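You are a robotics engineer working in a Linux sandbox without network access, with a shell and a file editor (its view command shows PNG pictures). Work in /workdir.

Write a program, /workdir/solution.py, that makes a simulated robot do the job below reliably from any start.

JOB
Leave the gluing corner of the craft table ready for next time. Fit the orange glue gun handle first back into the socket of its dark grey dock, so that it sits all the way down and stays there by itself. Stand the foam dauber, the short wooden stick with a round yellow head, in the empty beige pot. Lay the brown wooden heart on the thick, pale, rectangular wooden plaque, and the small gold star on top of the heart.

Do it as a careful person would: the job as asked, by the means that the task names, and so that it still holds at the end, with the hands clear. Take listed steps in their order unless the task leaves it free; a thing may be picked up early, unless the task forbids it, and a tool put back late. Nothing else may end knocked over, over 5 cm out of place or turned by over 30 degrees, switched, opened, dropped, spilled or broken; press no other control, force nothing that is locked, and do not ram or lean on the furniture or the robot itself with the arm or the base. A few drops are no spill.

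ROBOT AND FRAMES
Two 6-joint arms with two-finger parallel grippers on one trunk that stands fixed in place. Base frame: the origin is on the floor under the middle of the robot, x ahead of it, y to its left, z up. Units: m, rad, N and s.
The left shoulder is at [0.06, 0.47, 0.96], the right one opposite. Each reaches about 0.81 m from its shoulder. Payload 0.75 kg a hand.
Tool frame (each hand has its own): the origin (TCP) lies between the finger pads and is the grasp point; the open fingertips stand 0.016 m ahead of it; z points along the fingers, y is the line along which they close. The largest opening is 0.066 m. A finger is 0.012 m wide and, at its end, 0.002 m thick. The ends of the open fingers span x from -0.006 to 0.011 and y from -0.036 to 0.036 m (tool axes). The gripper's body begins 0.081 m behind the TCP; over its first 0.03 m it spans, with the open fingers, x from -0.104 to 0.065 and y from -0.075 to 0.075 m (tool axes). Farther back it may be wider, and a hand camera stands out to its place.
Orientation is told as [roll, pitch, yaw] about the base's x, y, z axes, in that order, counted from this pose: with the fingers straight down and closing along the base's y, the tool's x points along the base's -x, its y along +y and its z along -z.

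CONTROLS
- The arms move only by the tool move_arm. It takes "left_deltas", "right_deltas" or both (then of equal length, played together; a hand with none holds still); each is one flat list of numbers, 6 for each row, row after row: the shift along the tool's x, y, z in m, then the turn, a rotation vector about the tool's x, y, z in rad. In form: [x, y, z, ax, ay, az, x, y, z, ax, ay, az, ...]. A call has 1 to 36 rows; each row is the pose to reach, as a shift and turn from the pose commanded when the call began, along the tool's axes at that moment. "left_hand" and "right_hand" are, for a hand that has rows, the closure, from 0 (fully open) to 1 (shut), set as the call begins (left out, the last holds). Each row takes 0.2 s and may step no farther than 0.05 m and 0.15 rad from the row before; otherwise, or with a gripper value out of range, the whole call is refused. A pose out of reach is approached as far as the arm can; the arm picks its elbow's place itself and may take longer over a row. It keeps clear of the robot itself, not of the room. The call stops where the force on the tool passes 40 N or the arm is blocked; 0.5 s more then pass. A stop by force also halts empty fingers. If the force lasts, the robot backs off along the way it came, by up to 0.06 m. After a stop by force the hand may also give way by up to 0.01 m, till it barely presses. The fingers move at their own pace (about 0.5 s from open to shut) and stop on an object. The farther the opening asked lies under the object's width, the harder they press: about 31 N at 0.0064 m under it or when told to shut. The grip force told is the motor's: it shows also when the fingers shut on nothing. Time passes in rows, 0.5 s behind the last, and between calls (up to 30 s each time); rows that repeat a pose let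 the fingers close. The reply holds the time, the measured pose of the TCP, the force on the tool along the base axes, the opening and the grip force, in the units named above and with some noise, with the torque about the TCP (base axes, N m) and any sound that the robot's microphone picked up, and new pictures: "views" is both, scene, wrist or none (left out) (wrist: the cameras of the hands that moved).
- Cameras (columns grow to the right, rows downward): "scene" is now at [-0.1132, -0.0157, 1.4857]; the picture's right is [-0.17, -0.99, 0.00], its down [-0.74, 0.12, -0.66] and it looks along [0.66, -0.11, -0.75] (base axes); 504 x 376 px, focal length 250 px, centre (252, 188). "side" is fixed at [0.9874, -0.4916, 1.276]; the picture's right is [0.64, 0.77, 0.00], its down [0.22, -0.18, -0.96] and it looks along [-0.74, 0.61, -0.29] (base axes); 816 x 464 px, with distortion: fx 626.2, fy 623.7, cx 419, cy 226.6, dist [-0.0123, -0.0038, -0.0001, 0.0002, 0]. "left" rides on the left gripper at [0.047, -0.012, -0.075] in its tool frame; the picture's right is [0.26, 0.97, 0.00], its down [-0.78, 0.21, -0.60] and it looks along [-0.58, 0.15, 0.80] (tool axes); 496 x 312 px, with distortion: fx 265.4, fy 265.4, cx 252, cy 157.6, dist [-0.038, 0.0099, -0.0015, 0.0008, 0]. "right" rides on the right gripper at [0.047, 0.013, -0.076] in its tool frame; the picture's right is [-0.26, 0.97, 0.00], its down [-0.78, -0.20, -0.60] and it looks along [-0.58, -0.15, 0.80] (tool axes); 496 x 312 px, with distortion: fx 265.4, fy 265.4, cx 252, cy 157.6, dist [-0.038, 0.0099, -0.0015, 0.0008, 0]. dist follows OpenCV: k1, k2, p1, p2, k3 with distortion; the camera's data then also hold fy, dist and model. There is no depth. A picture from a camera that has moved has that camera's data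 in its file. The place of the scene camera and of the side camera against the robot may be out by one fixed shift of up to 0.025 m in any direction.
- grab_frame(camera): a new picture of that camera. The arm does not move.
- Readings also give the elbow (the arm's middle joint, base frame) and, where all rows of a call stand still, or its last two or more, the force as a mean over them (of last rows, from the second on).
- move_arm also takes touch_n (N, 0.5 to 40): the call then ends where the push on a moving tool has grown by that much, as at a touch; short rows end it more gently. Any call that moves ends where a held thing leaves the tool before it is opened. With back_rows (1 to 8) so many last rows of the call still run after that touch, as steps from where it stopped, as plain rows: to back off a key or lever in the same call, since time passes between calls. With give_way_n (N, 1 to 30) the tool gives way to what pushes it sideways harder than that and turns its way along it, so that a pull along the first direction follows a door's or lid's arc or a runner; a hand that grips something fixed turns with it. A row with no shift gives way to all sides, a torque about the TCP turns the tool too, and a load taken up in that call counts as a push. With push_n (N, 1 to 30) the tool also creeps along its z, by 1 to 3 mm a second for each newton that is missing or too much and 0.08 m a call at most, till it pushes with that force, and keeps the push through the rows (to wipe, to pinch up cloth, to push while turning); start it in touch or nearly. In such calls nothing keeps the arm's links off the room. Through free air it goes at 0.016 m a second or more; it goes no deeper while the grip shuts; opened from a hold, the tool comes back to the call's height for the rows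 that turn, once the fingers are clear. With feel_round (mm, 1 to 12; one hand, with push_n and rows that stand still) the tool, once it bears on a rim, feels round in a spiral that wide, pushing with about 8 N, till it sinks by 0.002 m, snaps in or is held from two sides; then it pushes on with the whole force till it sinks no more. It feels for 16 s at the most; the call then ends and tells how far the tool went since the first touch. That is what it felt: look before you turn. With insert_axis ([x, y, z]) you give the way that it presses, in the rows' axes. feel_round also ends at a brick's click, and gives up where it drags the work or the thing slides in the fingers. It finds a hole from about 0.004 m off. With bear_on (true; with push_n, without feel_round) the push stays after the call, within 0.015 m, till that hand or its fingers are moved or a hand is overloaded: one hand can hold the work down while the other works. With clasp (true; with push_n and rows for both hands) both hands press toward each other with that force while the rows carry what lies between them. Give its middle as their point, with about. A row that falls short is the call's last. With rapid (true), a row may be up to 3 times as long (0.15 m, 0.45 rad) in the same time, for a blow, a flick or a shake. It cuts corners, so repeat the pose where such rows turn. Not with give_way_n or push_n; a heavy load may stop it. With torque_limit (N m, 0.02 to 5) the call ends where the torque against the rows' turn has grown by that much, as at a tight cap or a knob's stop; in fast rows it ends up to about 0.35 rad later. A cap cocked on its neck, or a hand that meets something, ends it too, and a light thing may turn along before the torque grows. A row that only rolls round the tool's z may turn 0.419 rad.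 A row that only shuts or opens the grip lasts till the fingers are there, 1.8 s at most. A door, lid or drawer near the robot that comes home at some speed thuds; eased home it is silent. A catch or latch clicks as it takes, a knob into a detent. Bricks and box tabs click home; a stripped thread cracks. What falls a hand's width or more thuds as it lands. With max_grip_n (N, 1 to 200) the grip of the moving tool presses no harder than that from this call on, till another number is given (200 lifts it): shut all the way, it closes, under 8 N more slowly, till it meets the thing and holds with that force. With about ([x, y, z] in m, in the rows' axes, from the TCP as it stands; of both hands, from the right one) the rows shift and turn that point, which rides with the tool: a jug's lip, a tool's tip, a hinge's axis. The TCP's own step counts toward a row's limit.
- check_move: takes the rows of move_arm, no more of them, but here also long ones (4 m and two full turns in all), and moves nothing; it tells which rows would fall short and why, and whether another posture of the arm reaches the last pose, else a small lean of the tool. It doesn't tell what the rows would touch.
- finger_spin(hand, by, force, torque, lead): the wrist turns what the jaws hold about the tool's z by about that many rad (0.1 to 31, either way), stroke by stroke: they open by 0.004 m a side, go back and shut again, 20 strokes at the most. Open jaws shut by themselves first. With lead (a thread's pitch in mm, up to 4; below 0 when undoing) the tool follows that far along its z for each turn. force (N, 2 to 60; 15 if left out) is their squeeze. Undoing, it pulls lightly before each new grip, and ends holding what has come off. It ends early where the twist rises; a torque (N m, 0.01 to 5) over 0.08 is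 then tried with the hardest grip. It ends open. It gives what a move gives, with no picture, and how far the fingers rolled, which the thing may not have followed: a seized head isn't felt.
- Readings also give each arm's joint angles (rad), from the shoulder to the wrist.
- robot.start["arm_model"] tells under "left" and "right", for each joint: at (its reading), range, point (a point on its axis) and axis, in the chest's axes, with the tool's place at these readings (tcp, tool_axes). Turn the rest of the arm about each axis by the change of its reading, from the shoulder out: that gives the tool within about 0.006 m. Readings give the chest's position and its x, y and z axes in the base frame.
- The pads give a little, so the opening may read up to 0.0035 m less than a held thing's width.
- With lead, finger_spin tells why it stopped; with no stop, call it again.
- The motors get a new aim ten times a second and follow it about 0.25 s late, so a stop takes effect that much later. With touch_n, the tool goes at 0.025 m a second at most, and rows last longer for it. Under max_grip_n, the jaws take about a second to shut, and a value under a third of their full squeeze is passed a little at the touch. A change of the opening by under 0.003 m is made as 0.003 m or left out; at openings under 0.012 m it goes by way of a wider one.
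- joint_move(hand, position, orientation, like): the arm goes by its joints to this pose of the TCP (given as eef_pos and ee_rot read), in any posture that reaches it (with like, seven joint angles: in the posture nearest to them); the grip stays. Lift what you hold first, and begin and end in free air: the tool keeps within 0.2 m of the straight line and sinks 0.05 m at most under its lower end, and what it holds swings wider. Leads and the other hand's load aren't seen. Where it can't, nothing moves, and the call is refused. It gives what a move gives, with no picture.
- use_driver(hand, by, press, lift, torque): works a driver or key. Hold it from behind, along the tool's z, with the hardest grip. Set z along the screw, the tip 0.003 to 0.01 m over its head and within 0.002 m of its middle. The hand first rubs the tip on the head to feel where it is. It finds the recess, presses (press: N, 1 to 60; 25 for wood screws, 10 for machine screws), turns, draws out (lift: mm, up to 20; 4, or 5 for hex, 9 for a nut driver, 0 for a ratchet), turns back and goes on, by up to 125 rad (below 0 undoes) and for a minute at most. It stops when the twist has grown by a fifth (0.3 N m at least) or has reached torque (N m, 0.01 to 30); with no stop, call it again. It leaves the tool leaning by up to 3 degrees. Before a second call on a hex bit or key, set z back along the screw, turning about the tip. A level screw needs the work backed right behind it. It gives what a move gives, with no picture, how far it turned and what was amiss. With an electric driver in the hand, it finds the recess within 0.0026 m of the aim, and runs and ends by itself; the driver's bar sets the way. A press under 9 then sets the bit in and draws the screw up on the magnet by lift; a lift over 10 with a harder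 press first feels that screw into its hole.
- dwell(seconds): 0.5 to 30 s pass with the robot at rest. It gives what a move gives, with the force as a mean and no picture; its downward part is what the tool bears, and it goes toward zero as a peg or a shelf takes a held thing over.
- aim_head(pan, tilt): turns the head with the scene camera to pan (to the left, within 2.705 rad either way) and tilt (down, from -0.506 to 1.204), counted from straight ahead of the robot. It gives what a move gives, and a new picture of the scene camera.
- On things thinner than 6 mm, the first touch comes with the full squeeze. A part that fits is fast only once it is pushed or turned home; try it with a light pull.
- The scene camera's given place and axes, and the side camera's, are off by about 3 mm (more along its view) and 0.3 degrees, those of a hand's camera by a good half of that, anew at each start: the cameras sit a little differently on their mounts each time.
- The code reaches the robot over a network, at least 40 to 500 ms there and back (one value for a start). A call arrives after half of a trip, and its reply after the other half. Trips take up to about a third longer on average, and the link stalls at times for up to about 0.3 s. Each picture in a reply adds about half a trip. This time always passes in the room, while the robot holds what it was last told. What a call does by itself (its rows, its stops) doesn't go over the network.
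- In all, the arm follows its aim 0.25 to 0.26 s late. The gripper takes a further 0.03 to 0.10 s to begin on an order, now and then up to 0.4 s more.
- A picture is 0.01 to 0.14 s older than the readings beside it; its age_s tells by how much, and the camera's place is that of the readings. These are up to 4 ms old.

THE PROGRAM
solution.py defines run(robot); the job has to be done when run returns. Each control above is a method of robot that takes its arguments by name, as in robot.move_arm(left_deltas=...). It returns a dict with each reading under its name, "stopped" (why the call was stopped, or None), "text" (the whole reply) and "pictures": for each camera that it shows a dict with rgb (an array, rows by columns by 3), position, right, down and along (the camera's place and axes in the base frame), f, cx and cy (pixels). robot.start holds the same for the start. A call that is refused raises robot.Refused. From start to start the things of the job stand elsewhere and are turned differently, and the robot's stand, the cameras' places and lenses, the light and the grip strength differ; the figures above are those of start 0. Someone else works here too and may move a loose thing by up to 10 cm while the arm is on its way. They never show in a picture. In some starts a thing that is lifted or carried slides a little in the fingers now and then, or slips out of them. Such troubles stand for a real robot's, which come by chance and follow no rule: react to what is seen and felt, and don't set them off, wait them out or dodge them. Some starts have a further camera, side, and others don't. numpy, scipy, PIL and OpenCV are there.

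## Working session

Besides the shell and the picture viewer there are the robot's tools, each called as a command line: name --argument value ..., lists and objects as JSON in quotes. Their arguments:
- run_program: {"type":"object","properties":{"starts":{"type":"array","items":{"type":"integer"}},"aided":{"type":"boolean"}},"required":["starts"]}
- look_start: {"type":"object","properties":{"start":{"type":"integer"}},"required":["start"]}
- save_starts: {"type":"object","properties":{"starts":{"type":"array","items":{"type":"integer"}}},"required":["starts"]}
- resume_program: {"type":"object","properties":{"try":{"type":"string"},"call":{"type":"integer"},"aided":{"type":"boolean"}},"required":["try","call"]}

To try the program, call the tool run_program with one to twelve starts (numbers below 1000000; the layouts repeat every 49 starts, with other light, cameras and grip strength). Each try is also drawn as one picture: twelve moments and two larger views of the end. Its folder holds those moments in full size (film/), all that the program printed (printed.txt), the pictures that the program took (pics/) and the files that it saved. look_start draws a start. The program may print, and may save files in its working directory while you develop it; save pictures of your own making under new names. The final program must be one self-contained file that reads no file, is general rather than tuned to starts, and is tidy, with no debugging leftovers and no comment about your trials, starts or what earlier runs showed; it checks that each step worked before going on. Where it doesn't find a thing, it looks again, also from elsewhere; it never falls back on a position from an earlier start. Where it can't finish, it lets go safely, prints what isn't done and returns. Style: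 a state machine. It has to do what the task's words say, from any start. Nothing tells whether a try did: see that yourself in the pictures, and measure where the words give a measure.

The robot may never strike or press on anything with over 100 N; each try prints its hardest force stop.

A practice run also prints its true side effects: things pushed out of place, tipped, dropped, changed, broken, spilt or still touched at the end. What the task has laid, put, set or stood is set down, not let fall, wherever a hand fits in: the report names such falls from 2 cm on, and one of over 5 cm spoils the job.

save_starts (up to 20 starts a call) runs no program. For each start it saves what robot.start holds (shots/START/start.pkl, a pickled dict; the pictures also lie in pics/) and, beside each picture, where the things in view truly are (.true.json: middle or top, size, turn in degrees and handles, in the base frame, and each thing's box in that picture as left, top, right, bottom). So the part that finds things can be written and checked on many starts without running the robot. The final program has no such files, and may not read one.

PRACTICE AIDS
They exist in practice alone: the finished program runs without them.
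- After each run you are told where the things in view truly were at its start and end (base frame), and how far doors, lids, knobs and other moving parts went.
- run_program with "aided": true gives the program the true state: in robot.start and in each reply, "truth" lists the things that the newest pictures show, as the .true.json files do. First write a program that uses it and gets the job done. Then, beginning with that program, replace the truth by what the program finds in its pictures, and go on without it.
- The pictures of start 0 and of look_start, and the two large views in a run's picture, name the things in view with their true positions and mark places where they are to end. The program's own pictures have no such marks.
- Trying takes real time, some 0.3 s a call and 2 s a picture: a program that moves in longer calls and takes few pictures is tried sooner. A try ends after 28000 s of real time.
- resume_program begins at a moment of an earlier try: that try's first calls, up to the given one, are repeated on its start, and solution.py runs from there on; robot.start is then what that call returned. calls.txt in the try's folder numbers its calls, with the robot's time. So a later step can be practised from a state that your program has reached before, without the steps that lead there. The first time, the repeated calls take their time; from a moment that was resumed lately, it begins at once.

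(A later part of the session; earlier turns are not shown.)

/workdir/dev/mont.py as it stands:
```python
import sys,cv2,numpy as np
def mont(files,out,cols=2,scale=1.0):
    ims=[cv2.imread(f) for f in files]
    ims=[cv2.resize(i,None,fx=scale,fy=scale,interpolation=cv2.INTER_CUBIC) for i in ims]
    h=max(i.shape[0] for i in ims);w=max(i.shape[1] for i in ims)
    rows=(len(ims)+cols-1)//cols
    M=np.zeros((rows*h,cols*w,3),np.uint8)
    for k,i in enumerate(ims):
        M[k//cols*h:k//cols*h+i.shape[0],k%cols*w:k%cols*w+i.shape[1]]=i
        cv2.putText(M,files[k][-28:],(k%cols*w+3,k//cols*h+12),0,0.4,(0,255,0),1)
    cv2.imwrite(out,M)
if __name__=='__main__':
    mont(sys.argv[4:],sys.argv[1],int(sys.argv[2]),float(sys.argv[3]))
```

View /workdir/pics/m1.png

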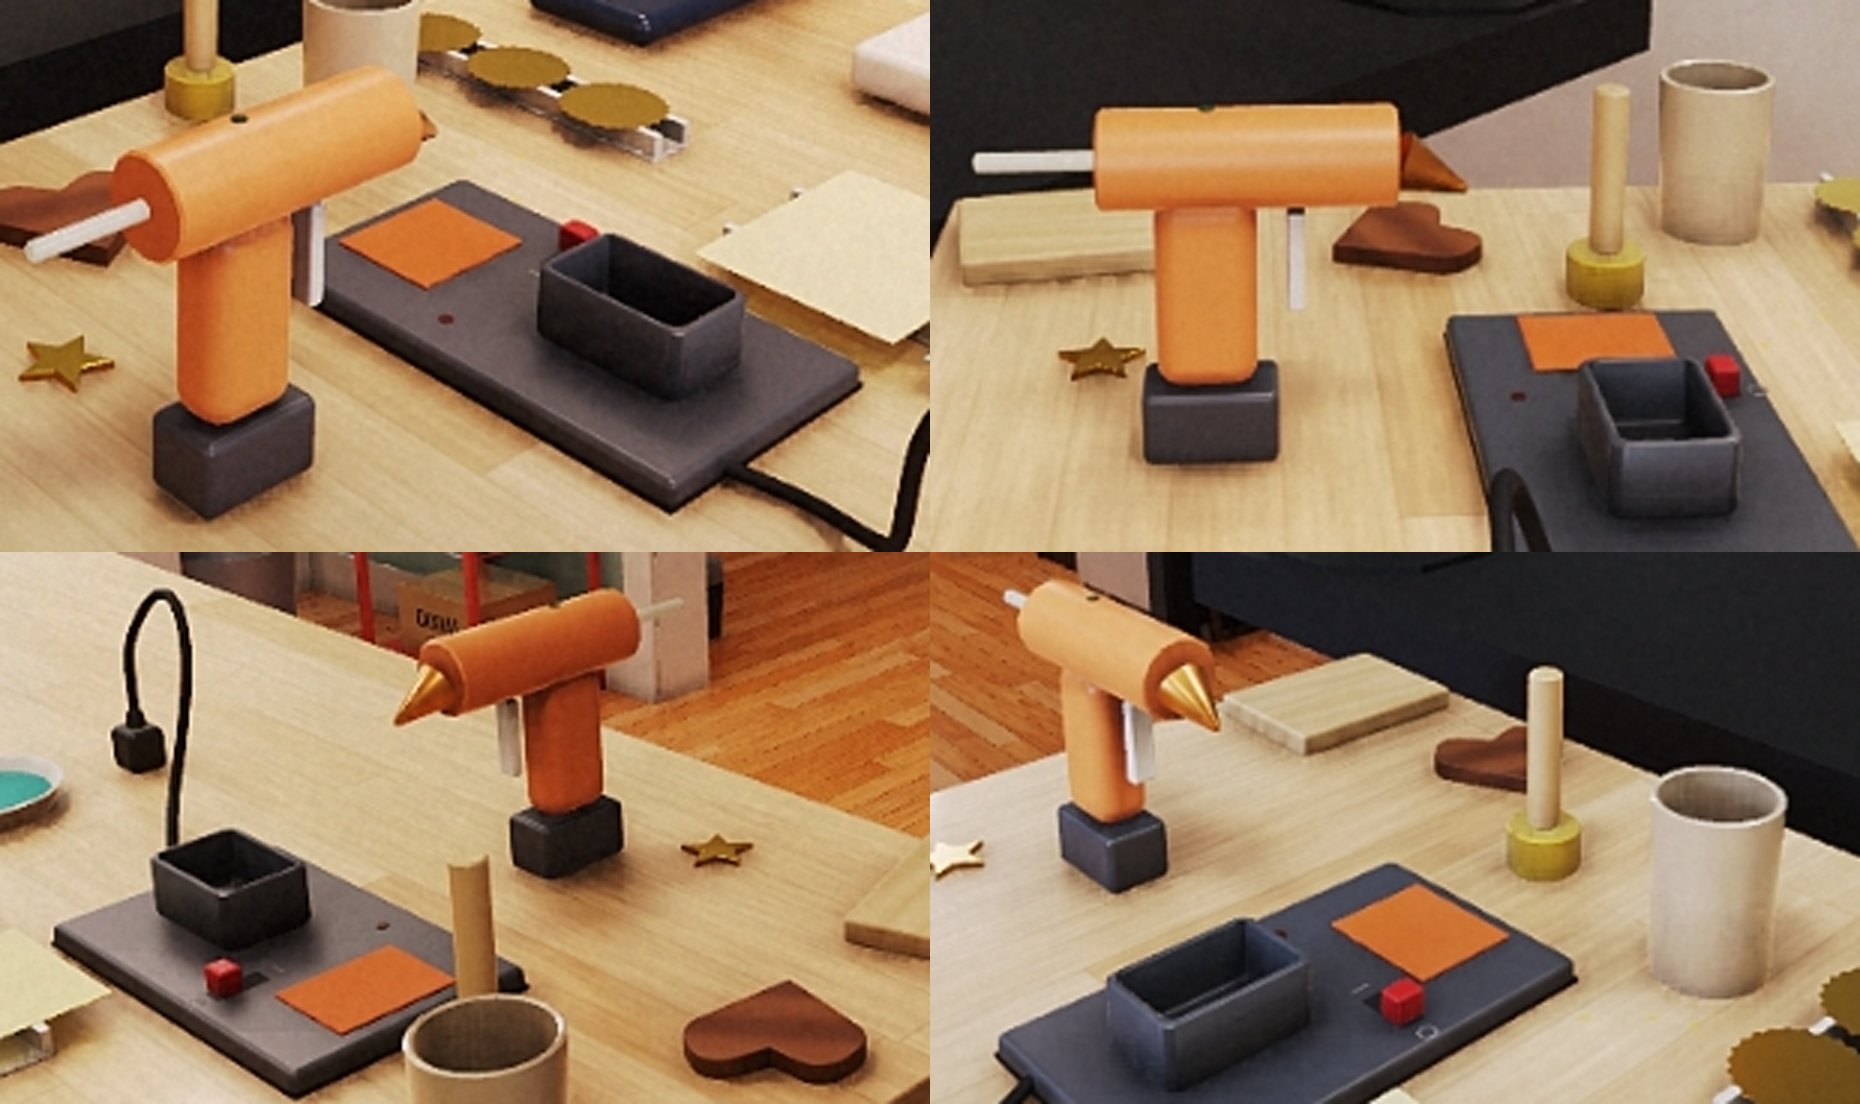

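```bash
cd /workdir; cat > dev/base_exp.py <<'E'
import numpy as np, pickle, math, time, os
from scipy.spatial.transform import Rotation as Rot
R0=np.diag([-1.,1,-1])
def rv(v): return Rot.from_rotvec(v).as_matrix()
def lg(R): return Rot.from_matrix(R).as_rotvec()
def rz(a): return rv([0,0,a])
def ry(a): return rv([0,a,0])
def rot_of(rpy): return Rot.from_euler('xyz',rpy).as_matrix()@R0
def rpy_of(R): return Rot.from_matrix(R@R0).as_euler('xyz')
def tool(az,tilt,spin=0.): return rz(az)@ry(-tilt)@R0@rz(spin)
class X:
    def __init__(s,robot):
        s.r=robot; s.last=robot.start; s.log=[('start',None,robot.start)]
        s.cmd={h:s.pose(h) for h in ('left','right')}
    def pose(s,h): return np.array(s.last[h+'_eef_pos']),rot_of(s.last[h+'_ee_rot'])
    def call(s,name,**k):
        r=getattr(s.r,name)(**k)
        if 'left_eef_pos' in r: s.last=r
        s.log.append((name,dict(k,cmd=dict(s.cmd)),r)); return r
    def goto(s,h,p,R,step=0.04,hold=1,**k):
        p0,Rc=s.cmd[h]; d=Rc.T@(np.array(p)-p0); w=lg(Rc.T@R)
        n=max(1,math.ceil(np.linalg.norm(d)/step),math.ceil(np.linalg.norm(w)/0.14))
        rows=[np.r_[d,w]*min(1,(i+1)/n) for i in range(n+hold)]
        s.cmd[h]=(np.array(p),R)
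        r=s.call('move_arm',**{h+'_deltas':[float(x) for x in np.ravel(rows)]},**k)
        pm,Rm=s.pose(h)
        print(h,'t',r['time'],'to',np.round(p,3),'err',np.round((pm-p)*1000,1),np.round(np.degrees(lg(Rm@R.T)),1),'F',r[h+'_contact_force'],'w',r[h+'_grip_width'],r[h+'_finger_force'],r['stopped'])
        return r
    def save(s): pickle.dump(s.log,open('log.pkl','wb'))
E
cat > dev/exp1.py <<'E'
def run(robot):
    x=X(robot)
    try:
        print(os.getcwd(), os.listdir('.'), dir(robot))
        D=np.radians
        x.goto('right',[0.3,-0.5,1.15],tool(0,0))
        r=x.goto('left',[0.3,0.40,1.2],tool(0,0),views='both')
        print(r['text'], list(r))
        for h,sg in (('left',1),('right',-1)):
            for p,az,t,sp in [([.35,.1,1.12],0,0,0),([.35,.1,1.12],-50,0,0),([.4,.1,1.08],-50,0,0),([.35,.0,1.08],-50,0,40),([.35,.0,1.08],-50,0,-60),
                ([.35,.0,1.15],-50,-20,0),([.4,.15,1.08],-20,-10,0),([.4,.15,1.08],-20,15,0),([.48,.1,1.06],-40,20,0),([.48,.1,1.08],-40,40,90),([.48,.1,1.1],-40,40,165),([.52,.05,1.1],-40,55,165),([.45,.05,1.1],-40,30,80),([.35,.1,1.12],-50,0,0),([.25,.0,1.05],-50,0,0),([.25,.0,1.0],-50,0,0)]:
                p=np.array(p)*[1,sg,1]
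                x.goto(h,p,tool(D(az*sg),D(t),D(sp*sg)),views='wrist')
            x.goto(h,[.25,0,1.2],tool(0,0))
            x.goto(h,[.3,.4*sg,1.2],tool(0,0))
        r=x.call('check_move',left_deltas=[-0.5,0,0,0,0,0]); print(r)
    finally: x.save()
E
cat dev/base_exp.py dev/exp1.py > solution.py
```

```text
(no output)
```

run_program --starts '[0]' --aided true

```text
start 0: the program ran to its end; ended at 92 s after 39 calls; force stops 0; side effects: none; picture: runs/003_start0/film.png
truly, at the start (base frame, m): glue gun middle [0.57, -0.103, 0.928], turned -180.0 degrees; glue dock top [0.62, 0.05, 0.876], turned -90.0 degrees; foam dauber middle [0.33, 0.082, 0.91], turned 23.0 degrees; stir stick pot middle [0.412, 0.111, 0.9], turned 36.0 degrees; wooden heart middle [0.395, -0.044, 0.865], turned 73.0 degrees; pine plaque middle [0.413, -0.203, 0.867], turned 166.0 degrees; star charm middle [0.478, -0.115, 0.862], turned -43.0 degrees; gold foil seal middle [0.36, 0.22, 0.874], turned -180.0 degrees; gold foil seal middle [0.42, 0.22, 0.874], turned -180.0 degrees; foil seal rack middle [0.42, 0.22, 0.867], turned -180.0 degrees; glue gun trigger middle [0.57, -0.077, 0.938], turned to -0.0 degrees (shut 0.0, open 15.0); gold foil seal middle [0.48, 0.22, 0.874], turned -180.0 degrees; glue gun dock power switch middle [0.56, 0.091, 0.879], slid to 0.0 (shut 0.0, open 0.012); glue gun dock middle [0.58, 0.05, 0.881], turned -90.0 degrees; seal embosser lever middle [0.39, 0.465, 0.993], turned to -0.0 degrees (shut 0.0, open 55.0); greeting card middle [0.637, 0.185, 0.874], turned -180.0 degrees
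truly, at the end (base frame, m): glue gun middle [0.57, -0.103, 0.928], turned -180.0 degrees; glue dock top [0.62, 0.05, 0.876], turned -90.0 degrees; foam dauber middle [0.33, 0.082, 0.91], turned 24.0 degrees; stir stick pot middle [0.412, 0.111, 0.9], turned 36.0 degrees; wooden heart middle [0.395, -0.044, 0.865], turned 73.0 degrees; pine plaque middle [0.413, -0.203, 0.867], turned 166.0 degrees; star charm middle [0.478, -0.115, 0.862], turned -43.0 degrees; gold foil seal middle [0.36, 0.22, 0.874], turned -180.0 degrees; seal embosser middle [0.39, 0.42, 0.888], turned 0.0 degrees; seal embosser lever middle [0.39, 0.465, 0.993], turned to -0.0 degrees (shut 0.0, open 55.0); gold foil seal middle [0.42, 0.22, 0.874], turned -180.0 degrees; foil seal rack middle [0.42, 0.22, 0.867], turned -180.0 degrees; brush towel middle [0.251, 0.384, 0.673], its own corners [[0.236, 0.492, 0.587], [0.239, 0.286, 0.579], [0.27, 0.279, 0.582], [0.26, 0.487, 0.579]], 15% lying open; polishing cloth middle [0.253, 0.104, 0.673], its own corners [[0.245, 0.213, 0.575], [0.232, 0.008, 0.585], [0.268, 0.004, 0.577], [0.265, 0.208, 0.592]], 15% lying open; gold foil seal middle [0.48, 0.22, 0.874], turned -180.0 degrees
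truly, parts that move: glue gun trigger turns from 0 (shut) to 15 (open) degrees: -0 at the start, -0 to -0 on the way, -0 at the end; glue gun dock power switch slides from 0 (shut) to 12 (open) mm: 0 at the start, 0 to 0 on the way, 0 at the end; seal embosser lever turns from 0 (shut) to 55 (open) degrees: -0 at the start, -0 to -0 on the way, -0 at the end
{'name': 'glue gun', 'centre': [0.57, -0.103, 0.928], 'size': [0.038, 0.183, 0.137], 'yaw': -180.0, 'tilt': 0, 'foot_top_z': [0.86, 0.997]}, {'name': 'glue dock', 'top': [0.62, 0.05, 0.876], 'size': [0.038, 0.058], 'yaw': -90.0}, {'name': 'foam dauber', 'centre': [0.33, 0.082, 0.91], 'size': [0.036, 0.036, 0.1], 'yaw': 24.0, 'tilt': 0, 'foot_top_z': [0.86, 0.96]}, {'name': 'stir stick pot', 'centre': [0.412, 0.111, 0.9], 'size': [0.056, 0.055, 0.08], 'yaw': 36.0, 'tilt': 0, 'foot_top_z': [0.86, 0.94]}, {'name': 'wooden heart', 'centre': [0.395, -0.044, 0.865], 'size': [0.077, 0.07, 0.01], 'yaw': 73.0, 'tilt': 0, 'foot_top_z': [0.86, 0.87]}, {'name': 'pine plaque', 'centre': [0.413, -0.203, 0.867], 'size': [0.11, 0.085, 0.014], 'yaw': 166.0, 'tilt': 0, 'foot_top_z': [0.86, 0.874]}, {'name': 'star charm', 'centre': [0.478, -0.115, 0.862], 'size': [0.029, 0.03, 0.004], 'yaw': -43.0, 'tilt': 0, 'foot_top_z': [0.86, 0.864]}, {'name': 'gold foil seal', 'centre': [0.36, 0.22, 0.874], 'size': [0.052, 0.052, 0.001], 'yaw': -180.0, 'tilt': 0, 'foot_top_z': [0.874, 0.875]}, {'name': 'seal embosser', 'centre': [0.39, 0.42, 0.888], 'size': [0.085, 0.22, 0.056], 'yaw': 0.0, 'tilt': 0, 'foot_top_z': [0.86, 0.916]}, {'name': 'seal embosser lever', 'centre': [0.39, 0.465, 0.993], 'handles': [[0.39, 0.447, 1.068]], 'moves': 'turns', 'axis': [1.0, 0.0, 0.0], 'pivot': [0.39, 0.498, 0.902], 'now': -0.0, 'shut_open': [0.0, 55.0]}, {'name':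 'gold foil seal', 'centre': [0.42, 0.22, 0.874], 'size': [0.052, 0.052, 0.001], 'yaw': -180.0, 'tilt': 0, 'foot_top_z': [0.874, 0.875]}, {'name': 'foil seal rack', 'centre': [0.42, 0.22, 0.867], 'size': [0.19, 0.03, 0.014], 'yaw': -180.0, 'tilt': 0, 'foot_top_z': [0.86, 0.874]}, {'name': 'brush towel', 'centre': [0.251, 0.384, 0.673], 'corners': [[0.24, 0.281, 0.748], [0.273, 0.278, 0.708], [0.265, 0.486, 0.602], [0.235, 0.493, 0.611]], 'top_z': 0.773, 'own_corners': [[0.236, 0.492, 0.587], [0.239, 0.286, 0.579], [0.27, 0.279, 0.582], [0.26, 0.487, 0.579]], 'lies_open': 0.15}, {'name': 'polishing cloth', 'centre': [0.253, 0.104, 0.673], 'corners': [[0.271, 0.002, 0.653], [0.265, 0.208, 0.592], [0.243, 0.213, 0.599], [0.231, 0.009, 0.609]], 'top_z': 0.772, 'own_corners': [[0.245, 0.213, 0.575], [0.232, 0.008, 0.585], [0.268, 0.004, 0.577], [0.265, 0.208, 0.592]], 'lies_open': 0.15}, {'name': 'gold foil seal', 'centre': [0.48, 0.22, 0.874], 'size': [0.052, 0.052, 0.001], 'yaw': -180.0, 'tilt': 0, 'foot_top_z': [0.874, 0.875]}], 'pictures': {}}
```

```bash
cd /workdir; ls runs/003_start0 runs/003_start0/pics | head -24; cut -c1-400 runs/003_start0/printed.txt | head -70; tail -1 runs/003_start0/printed.txt | cut -c1-900; head -5 runs/003_start0/calls.txt
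```

```text
runs/003_start0:
calls.txt
film
film.png
log.pkl
pics
printed.txt
solution.py

runs/003_start0/pics:
000_left.json
000_left.png
000_right.json
000_right.png
000_scene.json
000_scene.png
000_side.json
000_side.png
002_left.json
002_left.png
002_scene.json
002_scene.png
003_left.json
003_left.png
/workdir/runs/003_start0 ['.link', 'solution.py', 'printed.txt', 'pics'] ['Refused', '__class__', '__delattr__', '__dict__', '__dir__', '__doc__', '__eq__', '__firstlineno__', '__format__', '__ge__', '__getattr__', '__getattribute__', '__getstate__', '__gt__', '__hash__', '__init__', '__init_subclass__', '__le__', '__lt__', '__module__', '__ne__', '__new__', '__reduce__', '__reduce_ex__', '__repr_
right t 2.5 to [ 0.3  -0.5   1.15] err [ 1.7 -2.7 -6.1] [ 0.7  0.7 -0. ] F [5.2, 0.9, -4.3] w 0.0661 0.0 None
left t 5.3 to [0.3 0.4 1.2] err [ 2.1  2.2 -3.7] [-0.6  0.5  0. ] F [9.4, -4.9, 7.4] w 0.0661 0.1 None
time: 5.3
left_eef_pos: [0.3021, 0.4022, 1.1963]
left_ee_rot: [-0.011, 0.009, 0.0]
left_contact_force: [9.4, -4.9, 7.4]
left_torque: [0.02, -0.25, 0.09]
left_grip_width: 0.0661
left_finger_force: 0.1
left_joint angles: [0.262, -0.253, 0.0, 1.374, 0.016, 2.028, 0.269]
left_elbow: [0.0429, 0.4749, 1.265]
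right_eef_pos: [0.3015, -0.5028, 1.1444]
right_ee_rot: [0.012, 0.011, 0.0]
right_contact_force: [5.6, 0.1, -2.1]
right_torque: [-0.15, -0.35, -0.04]
right_grip_width: 0.0661
right_finger_force: 0.0
right_joint angles: [-0.143, -0.335, 0.0, 1.632, 0.01, 1.859, -0.141]
right_elbow: [0.0181, -0.4639, 1.2631]
left joints allow a turn about the tool's z of: [3.316, -2.793]
chest position: [-0.0002, 0.0001, 0.96]
chest axes: [[1.0, 0.0, 0.0], [0.0, 1.0, 0.0], [0.0, 0.0, 1.0]]
head pan, tilt: [-0.166, 0.843] ['stopped', 'text', 'time', 'left_eef_pos', 'left_ee_rot', 'left_contact_force', 'left_torque', 'left_grip_width', 'left_finger_force', 'left_joint angles', 'left_elbow', 'right_eef_pos', 'right_ee_rot', 'right_contact_force', 'right_torque', 'right_grip_width', 'right_finger_force', 'right_joint angles', 'right_elbow', "left joints allow a turn about the tool's z o
left t 8.2 to [0.35 0.1  1.12] err [-1.5  2.1  3.3] [-0.5  0.  -0.1] F [-15.0, 20.0, -16.8] w 0.0661 0.1 None
left t 10.8 to [0.35 0.1  1.12] err [-0.7  1.5  3.4] [-0.4 -0.1  0.1] F [-16.6, 18.9, -17.3] w 0.0661 0.1 None
left t 12.3 to [0.4  0.1  1.08] err [-2.3  2.1  3.4] [ 0.   0.4 -0. ] F [-18.6, 19.0, -12.4] w 0.0661 0.1 None
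left t 14.0 to [0.35 0.   1.08] err [35.9 72.7  3.2] [-0.5 -0.  28.6] F [-5.3, 7.3, -0.8] w 0.0661 0.1 None
left t 17.9 to [0.35 0.   1.08] err [35.2 71.6  0.6] [-0.3  0.1 28. ] F [-6.6, 8.9, -4.5] w 0.0661 0.2 None
left t 19.0 to [0.35 0.   1.15] err [ 33.5  71.3 -71.1] [ -2.2 -21.3  85.5] F [-6.0, 7.2, -4.3] w 0.0661 0.0 None
left t 21.5 to [0.4  0.15 1.08] err [-139.1   -1.2  -97.1] [ -1.5 -21.3  85.3] F [7.7, -13.0, 1.9] w 0.0661 0.1 None
left t 23.4 to [0.4  0.15 1.08] err [-141.2    0.7  -89.7] [ -2.9 -21.   85.2] F [-4.0, 15.8, -3.8] w 0.0661 0.1 None
left t 25.2 to [0.48 0.1  1.06] err [-165.5  124.   -66.2] [ -1.6 -21.1  85.5] F [5.8, -15.0, 0.5] w 0.0661 0.0 None
left t 28.7 to [0.48 0.1  1.08] err [-169.4  122.4  -59. ] [ -3.4 -20.6  86. ] F [2.9, -2.5, 3.4] w 0.0661 0.1 None
left t 31.9 to [0.48 0.1  1.1 ] err [-175.3  119.6  -68.6] [ -1.8 -21.4  85.4] F [0.2, 4.7, -6.8] w 0.0661 0.1 None
left t 33.5 to [0.52 0.05 1.1 ] err [-166.5  201.8  -38.7] [ -3.6 -20.3  85.2] F [1.0, -1.4, 3.8] w 0.0661 0.1 None
left t 36.8 to [0.45 0.05 1.1 ] err [-99.1 135.4 -60.7] [ -1.5 -21.1  85. ] F [-1.6, 2.1, -3.4] w 0.0661 0.0 None
left t 40.0 to [0.35 0.1  1.12] err [-54.3 -10.7 -94.5] [ -1.9 -21.6  85.3] F [-1.4, 5.3, -3.0] w 0.0661 0.1 None
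left t 42.0 to [0.25 0.   1.05] err [136.8   8.6 -71.9] [ -2.8 -21.   85.2] F [-4.4, 7.1, -0.4] w 0.0661 0.1 None
left t 43.6 to [0.25 0.   1.  ] err [149.3  20.8 -91. ] [ -0.4 -21.8  84.7] F [18.3, -31.8, 1.4] w 0.0661 0.0 None
left t 45.2 to [0.25 0.   1.2 ] err [ 136.    11.9 -217.6] [  3.7 -19.2  50. ] F [-5.7, 14.1, -1.8] w 0.0661 0.0 None
left t 48.6 to [0.3 0.4 1.2] err [-188.5  -96.1 -234.5] [  3.2 -19.9  50.1] F [1.2, -12.1, 1.4] w 0.0661 0.1 None
right t 51.8 to [ 0.35 -0.1   1.12] err [ 0.3 -0.9  3.6] [ 0.1 -0.3  0.2] F [-16.1, -21.3, -16.6] w 0.0661 0.0 None
right t 54.4 to [ 0.35 -0.1   1.12] err [ 0.4 -0.6  3.5] [ 0.1 -0.3 -0.5] F [2.5, 4.2, 7.8] w 0.0661 0.1 None
right t 56.0 to [ 0.4  -0.1   1.08] err [-3.  -1.3  2. ] [-0.2  0.2 -0.2] F [-19.2, -19.2, -11.5] w 0.0661 0.1 None
right t 57.3 to [ 0.35 -0.    1.08] err [ 36.  -72.9   1.6] [  0.1  -0.  -28.9] F [-4.2, -5.8, -0.8] w 0.0661 0.1 None
right t 61.2 to [ 0.35 -0.    1.08] err [ 36.9 -70.5 -10.5] [ -1.    0.4 -28.3] F [7.1, 7.7, 2.8] w 0.0661 0.1 None
right t 62.4 to [ 0.35 -0.    1.15] err [ 36.5 -70.8 -80.5] [  0.8 -22.  -86.9] F [-4.2, -3.5, -6.1] w 0.0661 0.1 None
right t 64.8 to [ 0.4  -0.15  1.08] err [-140.4    4.7 -101.3] [  0.9 -22.2 -86.7] F [7.9, 15.8, 2.3] w 0.0661 0.1 None
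right t 66.7 to [ 0.4  -0.15  1.08] err [-141.4    1.6  -92.5] [  2.2 -21.5 -86.7] F [-3.4, -16.5, -4.5] w 0.0661 0.1 None
right t 68.5 to [ 0.48 -0.1   1.06] err [-168.4 -123.1  -68.3] [  1.4 -21.8 -86.5] F [6.6, 15.6, 0.8] w 0.0661 0.1 None
right t 72.1 to [ 0.48 -0.1   1.08] err [-171.5 -120.6  -60.8] [  3.1 -21.2 -87.1] F [1.7, 2.7, 3.8] w 0.0661 0.0 None
right t 75.2 to [ 0.48 -0.1   1.1 ] err [-177.1 -117.3  -69.7] [  2.  -22.2 -86.7] F [-0.5, -6.5, -6.4] w 0.0661 0.1 None
right t 76.8 to [ 0.52 -0.05  1.1 ] err [-170.1 -200.2  -40.3] [  3.4 -20.9 -86.4] F [0.6, 3.5, 4.8] w 0.0661 0.1 None
right t 80.2 to [ 0.45 -0.05  1.1 ] err [-100.2 -135.3  -61. ] [  1.3 -22.2 -86.4] F [-3.6, -6.4, -3.0] w 0.0661 0.1 None
right t 83.4 to [ 0.35 -0.1   1.12] err [-53.1  13.6 -96.4] [  1.9 -22.3 -86.4] F [5.3, 9.3, 4.3] w 0.0661 0.0 None
right t 85.4 to [ 0.25 -0.    1.05] err [137.4 -10.7 -73. ] [  2.6 -21.8 -86.3] F [-4.6, -10.2, -0.3] w 0.0661 0.0 None
right t 87.0 to [ 0.25 -0.    1.  ] err [150.6 -23.8 -91.8] [ -0.1 -22.5 -85.8] F [17.1, 29.1, 0.7] w 0.0661 0.1 None
right t 88.6 to [0.25 0.   1.2 ] err [ 136.6  -13.  -217.9] [ -4.2 -19.9 -51.1] F [-2.5, -7.7, 0.2] w 0.0661 0.2 None
right t 92.0 to [ 0.3 -0.4  1.2] err [-193.   100.7 -236.8] [ -4.  -20.5 -51.3] F [1.5, 12.8, -0.7] w 0.0661 0.0 None
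{'stopped': None, 'text': 'every row is in reach', 'every row is in reach': '', 'truth': [{'name': 'glue gun', 'centre': [0.57, -0.103, 0.928], 'size': [0.038, 0.183, 0.137], 'yaw': -180.0, 'tilt': 0, 'foot_top_z': [0.86, 0.997]}, {'name': 'glue dock', 'top': [0.62, 0.05, 0.876], 'size': [0.038, 0.058], 'yaw': -90.0}, {'name': 'foam dauber', 'centre': [0.33, 0.082, 0.91], 'size': [0.036, 0.036, 0.
{'stopped': None, 'text': 'every row is in reach', 'every row is in reach': '', 'truth': [{'name': 'glue gun', 'centre': [0.57, -0.103, 0.928], 'size': [0.038, 0.183, 0.137], 'yaw': -180.0, 'tilt': 0, 'foot_top_z': [0.86, 0.997]}, {'name': 'glue dock', 'top': [0.62, 0.05, 0.876], 'size': [0.038, 0.058], 'yaw': -90.0}, {'name': 'foam dauber', 'centre': [0.33, 0.082, 0.91], 'size': [0.036, 0.036, 0.1], 'yaw': 24.0, 'tilt': 0, 'foot_top_z': [0.86, 0.96]}, {'name': 'stir stick pot', 'centre': [0.412, 0.111, 0.9], 'size': [0.056, 0.055, 0.08], 'yaw': 36.0, 'tilt': 0, 'foot_top_z': [0.86, 0.94]}, {'name': 'wooden heart', 'centre': [0.395, -0.044, 0.865], 'size': [0.077, 0.07, 0.01], 'yaw': 73.0, 'tilt': 0, 'foot_top_z': [0.86, 0.87]}, {'name': 'pine plaque', 'centre': [0.413, -0.203, 0.867], 'size': [0.11, 0.085, 0.014], 'yaw': 166.0, 'tilt': 0, 'foot_top_z': [0.86, 0.874]}, {'name': 'star cha
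1 2.5 s move_arm
2 5.3 s move_arm
3 8.2 s move_arm
4 10.8 s move_arm
5 12.3 s move_arm
```

```bash
cd /workdir; python3 - <<'E'
import pickle
L=pickle.load(open('runs/003_start0/log.pkl','rb'))
for i in (3,6,7,8,9,17):
    r=L[i][2]
    print(i,[ (k,v) for k,v in r.items() if k not in L[0][2] ], r['left_joint angles'], r['text'][:150].split('time:')[0])
E
python3 dev/mont.py pics/m1.png 4 1 runs/003_start0/pics/0{03,04,05,06,07,09,10,12}_left.png runs/003_start0/pics/0{21,22,23,24,25,27,29,35}_right.png
```

```text
3 [("left joints allow a turn about the tool's z of", [3.84, -2.094])] [0.904, 0.492, 0.0, 0.641, 0.005, 2.002, 0.904] 
6 [('left hand out of reach, approached as far as the arm can', 'row 2 (row 2: the arm is stretched; short by 0.012 m and 0.07 rad)'), ("left joints allow a turn about the tool's z of", [2.793, -3.142])] [0.883, 0.791, 0.0, 0.241, 0.003, 2.103, -0.188] 
7 [("left joints allow a turn about the tool's z of", [4.538, -1.396])] [0.885, 0.775, 0.0, 0.281, 0.003, 2.082, 1.55] 
8 [('left hand out of reach, approached as far as the arm can', 'row 1 (row 1: the arm is stretched; short by 0.008 m and 0.105 rad)'), ("left joints allow a turn about the tool's z of", [4.538, -1.396])] [0.885, 0.775, 0.0, 0.286, 0.014, 2.086, 1.529] 
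9 [("left joints allow a turn about the tool's z of", [5.236, -0.698])] [1.114, 0.066, 0.0, 1.763, -0.204, 1.279, 2.311] 
17 [('left hand out of reach, approached as far as the arm can', 'row 4 (row 4: the arm is stretched; short by 0.026 m and 0.0 rad)'), ("left joints allow a turn about the tool's z of", [4.538, -1.396])] [1.07, 1.005, 0.0, 0.239, -0.354, 1.918, 1.581] [ WARN:0@0.025] global loadsave.cpp:275 findDecoder imread_('runs/003_start0/pics/005_left.png'): can't open/read file: check file path/integrity
[ WARN:0@0.037] global loadsave.cpp:275 findDecoder imread_('runs/003_start0/pics/009_left.png'): can't open/read file: check file path/integrity
[ WARN:0@0.049] global loadsave.cpp:275 findDecoder imread_('runs/003_start0/pics/021_right.png'): can't open/read file: check file path/integrity
[ WARN:0@0.049] global loadsave.cpp:275 findDecoder imread_('runs/003_start0/pics/022_right.png'): can't open/read file: check file path/integrity
[ WARN:0@0.049] global loadsave.cpp:275 findDecoder imread_('runs/003_start0/pics/023_right.png'): can't open/read file: check file path/integrity
[ WARN:0@0.049] global loadsave.cpp:275 findDecoder imread_('runs/003_start0/pics/024_right.png'): can't open/read file: check file path/integrity
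[ WARN:0@0.049] global loadsave.cpp:275 findDecoder imread_('runs/003_start0/pics/025_right.png'): can't open/read file: check file path/integrity
[ WARN:0@0.049] global loadsave.cpp:275 findDecoder imread_('runs/003_start0/pics/027_right.png'): can't open/read file: check file path/integrity
Traceback (most recent call last):
  File "/workdir/dev/mont.py", line 13, in <module>
    mont(sys.argv[4:],sys.argv[1],int(sys.argv[2]),float(sys.argv[3]))
    ~~~~^^^^^^^^^^^^^^^^^^^^^^^^^^^^^^^^^^^^^^^^^^^^^^^^^^^^^^^^^^^^^^
  File "/workdir/dev/mont.py", line 4, in mont
    ims=[cv2.resize(i,None,fx=scale,fy=scale,interpolation=cv2.INTER_CUBIC) for i in ims]
         ~~~~~~~~~~^^^^^^^^^^^^^^^^^^^^^^^^^^^^^^^^^^^^^^^^^^^^^^^^^^^^^^^^
cv2.error: OpenCV(4.12.0) /io/opencv/modules/imgproc/src/resize.cpp:4208: error: (-215:Assertion failed) !ssize.empty() in function 'resize'
```

View /workdir/pics/m1.png

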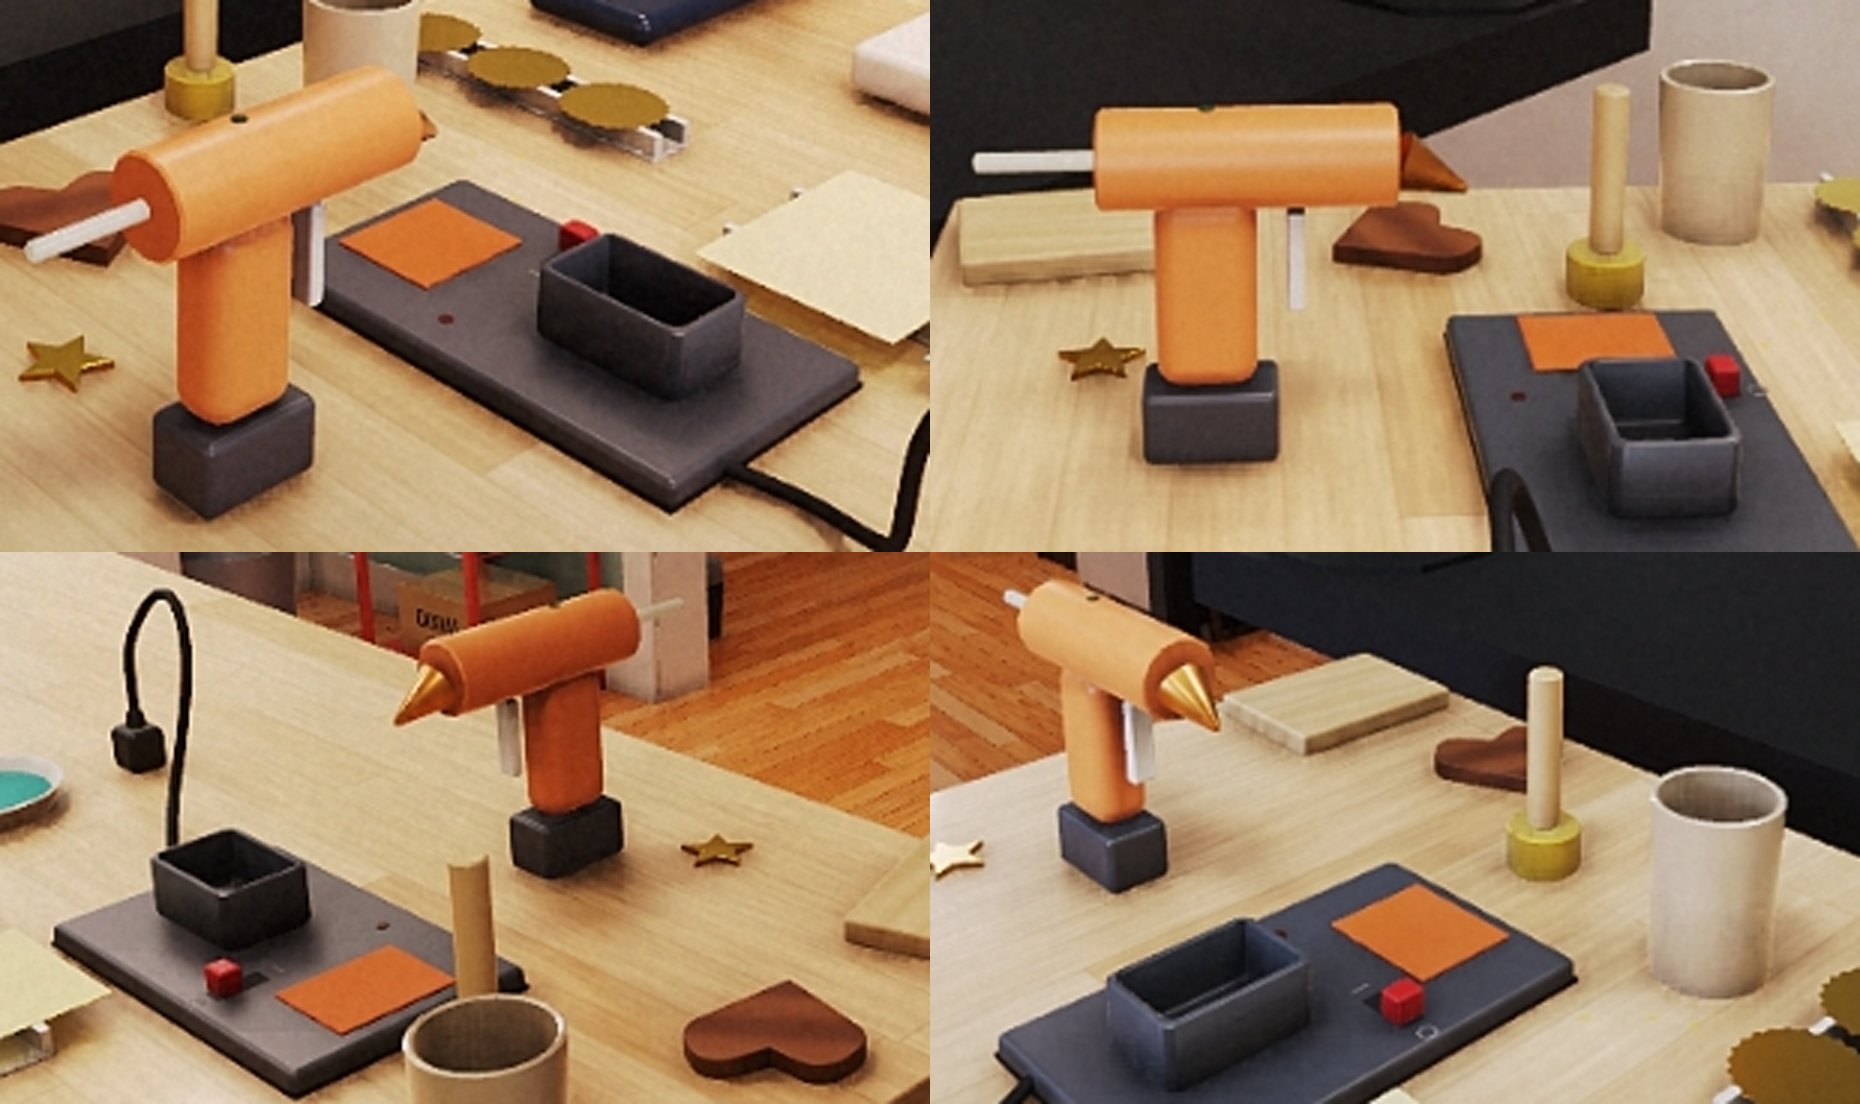

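```bash
cd /workdir; ls runs/003_start0/pics | tr '\n' ' ' | sed 's/[0-9a-z_]*.json//g'; python3 - <<'E'
import pickle,cv2,numpy as np
ims=[]
for s in [1,4,5,7,9,10,12,14,17,19,22,25,27,30,33,36]:
    d=pickle.load(open(f'shots/{s}/start.pkl','rb'))
    h='right' if d['right_eef_pos'][1]>-0.3 else 'left'
    i=d['pictures'][h]['rgb'][...,::-1].copy(); cv2.putText(i,f'{s}{h}',(3,300),0,0.5,(0,255,0),1); ims.append(i)
cv2.imwrite('pics/m3.png',np.vstack([np.hstack(ims[k:k+4]) for k in range(0,16,4)]))
E
```

```text
 000_left.png  000_right.png  000_scene.png  000_side.png  002_left.png  002_scene.png  003_left.png  004_left.png  006_left.png  007_left.png  008_left.png  010_left.png  011_left.png  012_left.png  014_left.png  015_left.png  017_left.png  018_left.png  019_left.png  021_left.png  022_left.png  024_left.png  028_right.png  029_right.png  031_right.png  032_right.png  033_right.png  035_right.png  036_right.png  037_right.png  039_right.png  040_right.png  042_right.png  043_right.png  044_right.png  046_right.png  047_right.png  049_right.png 
```

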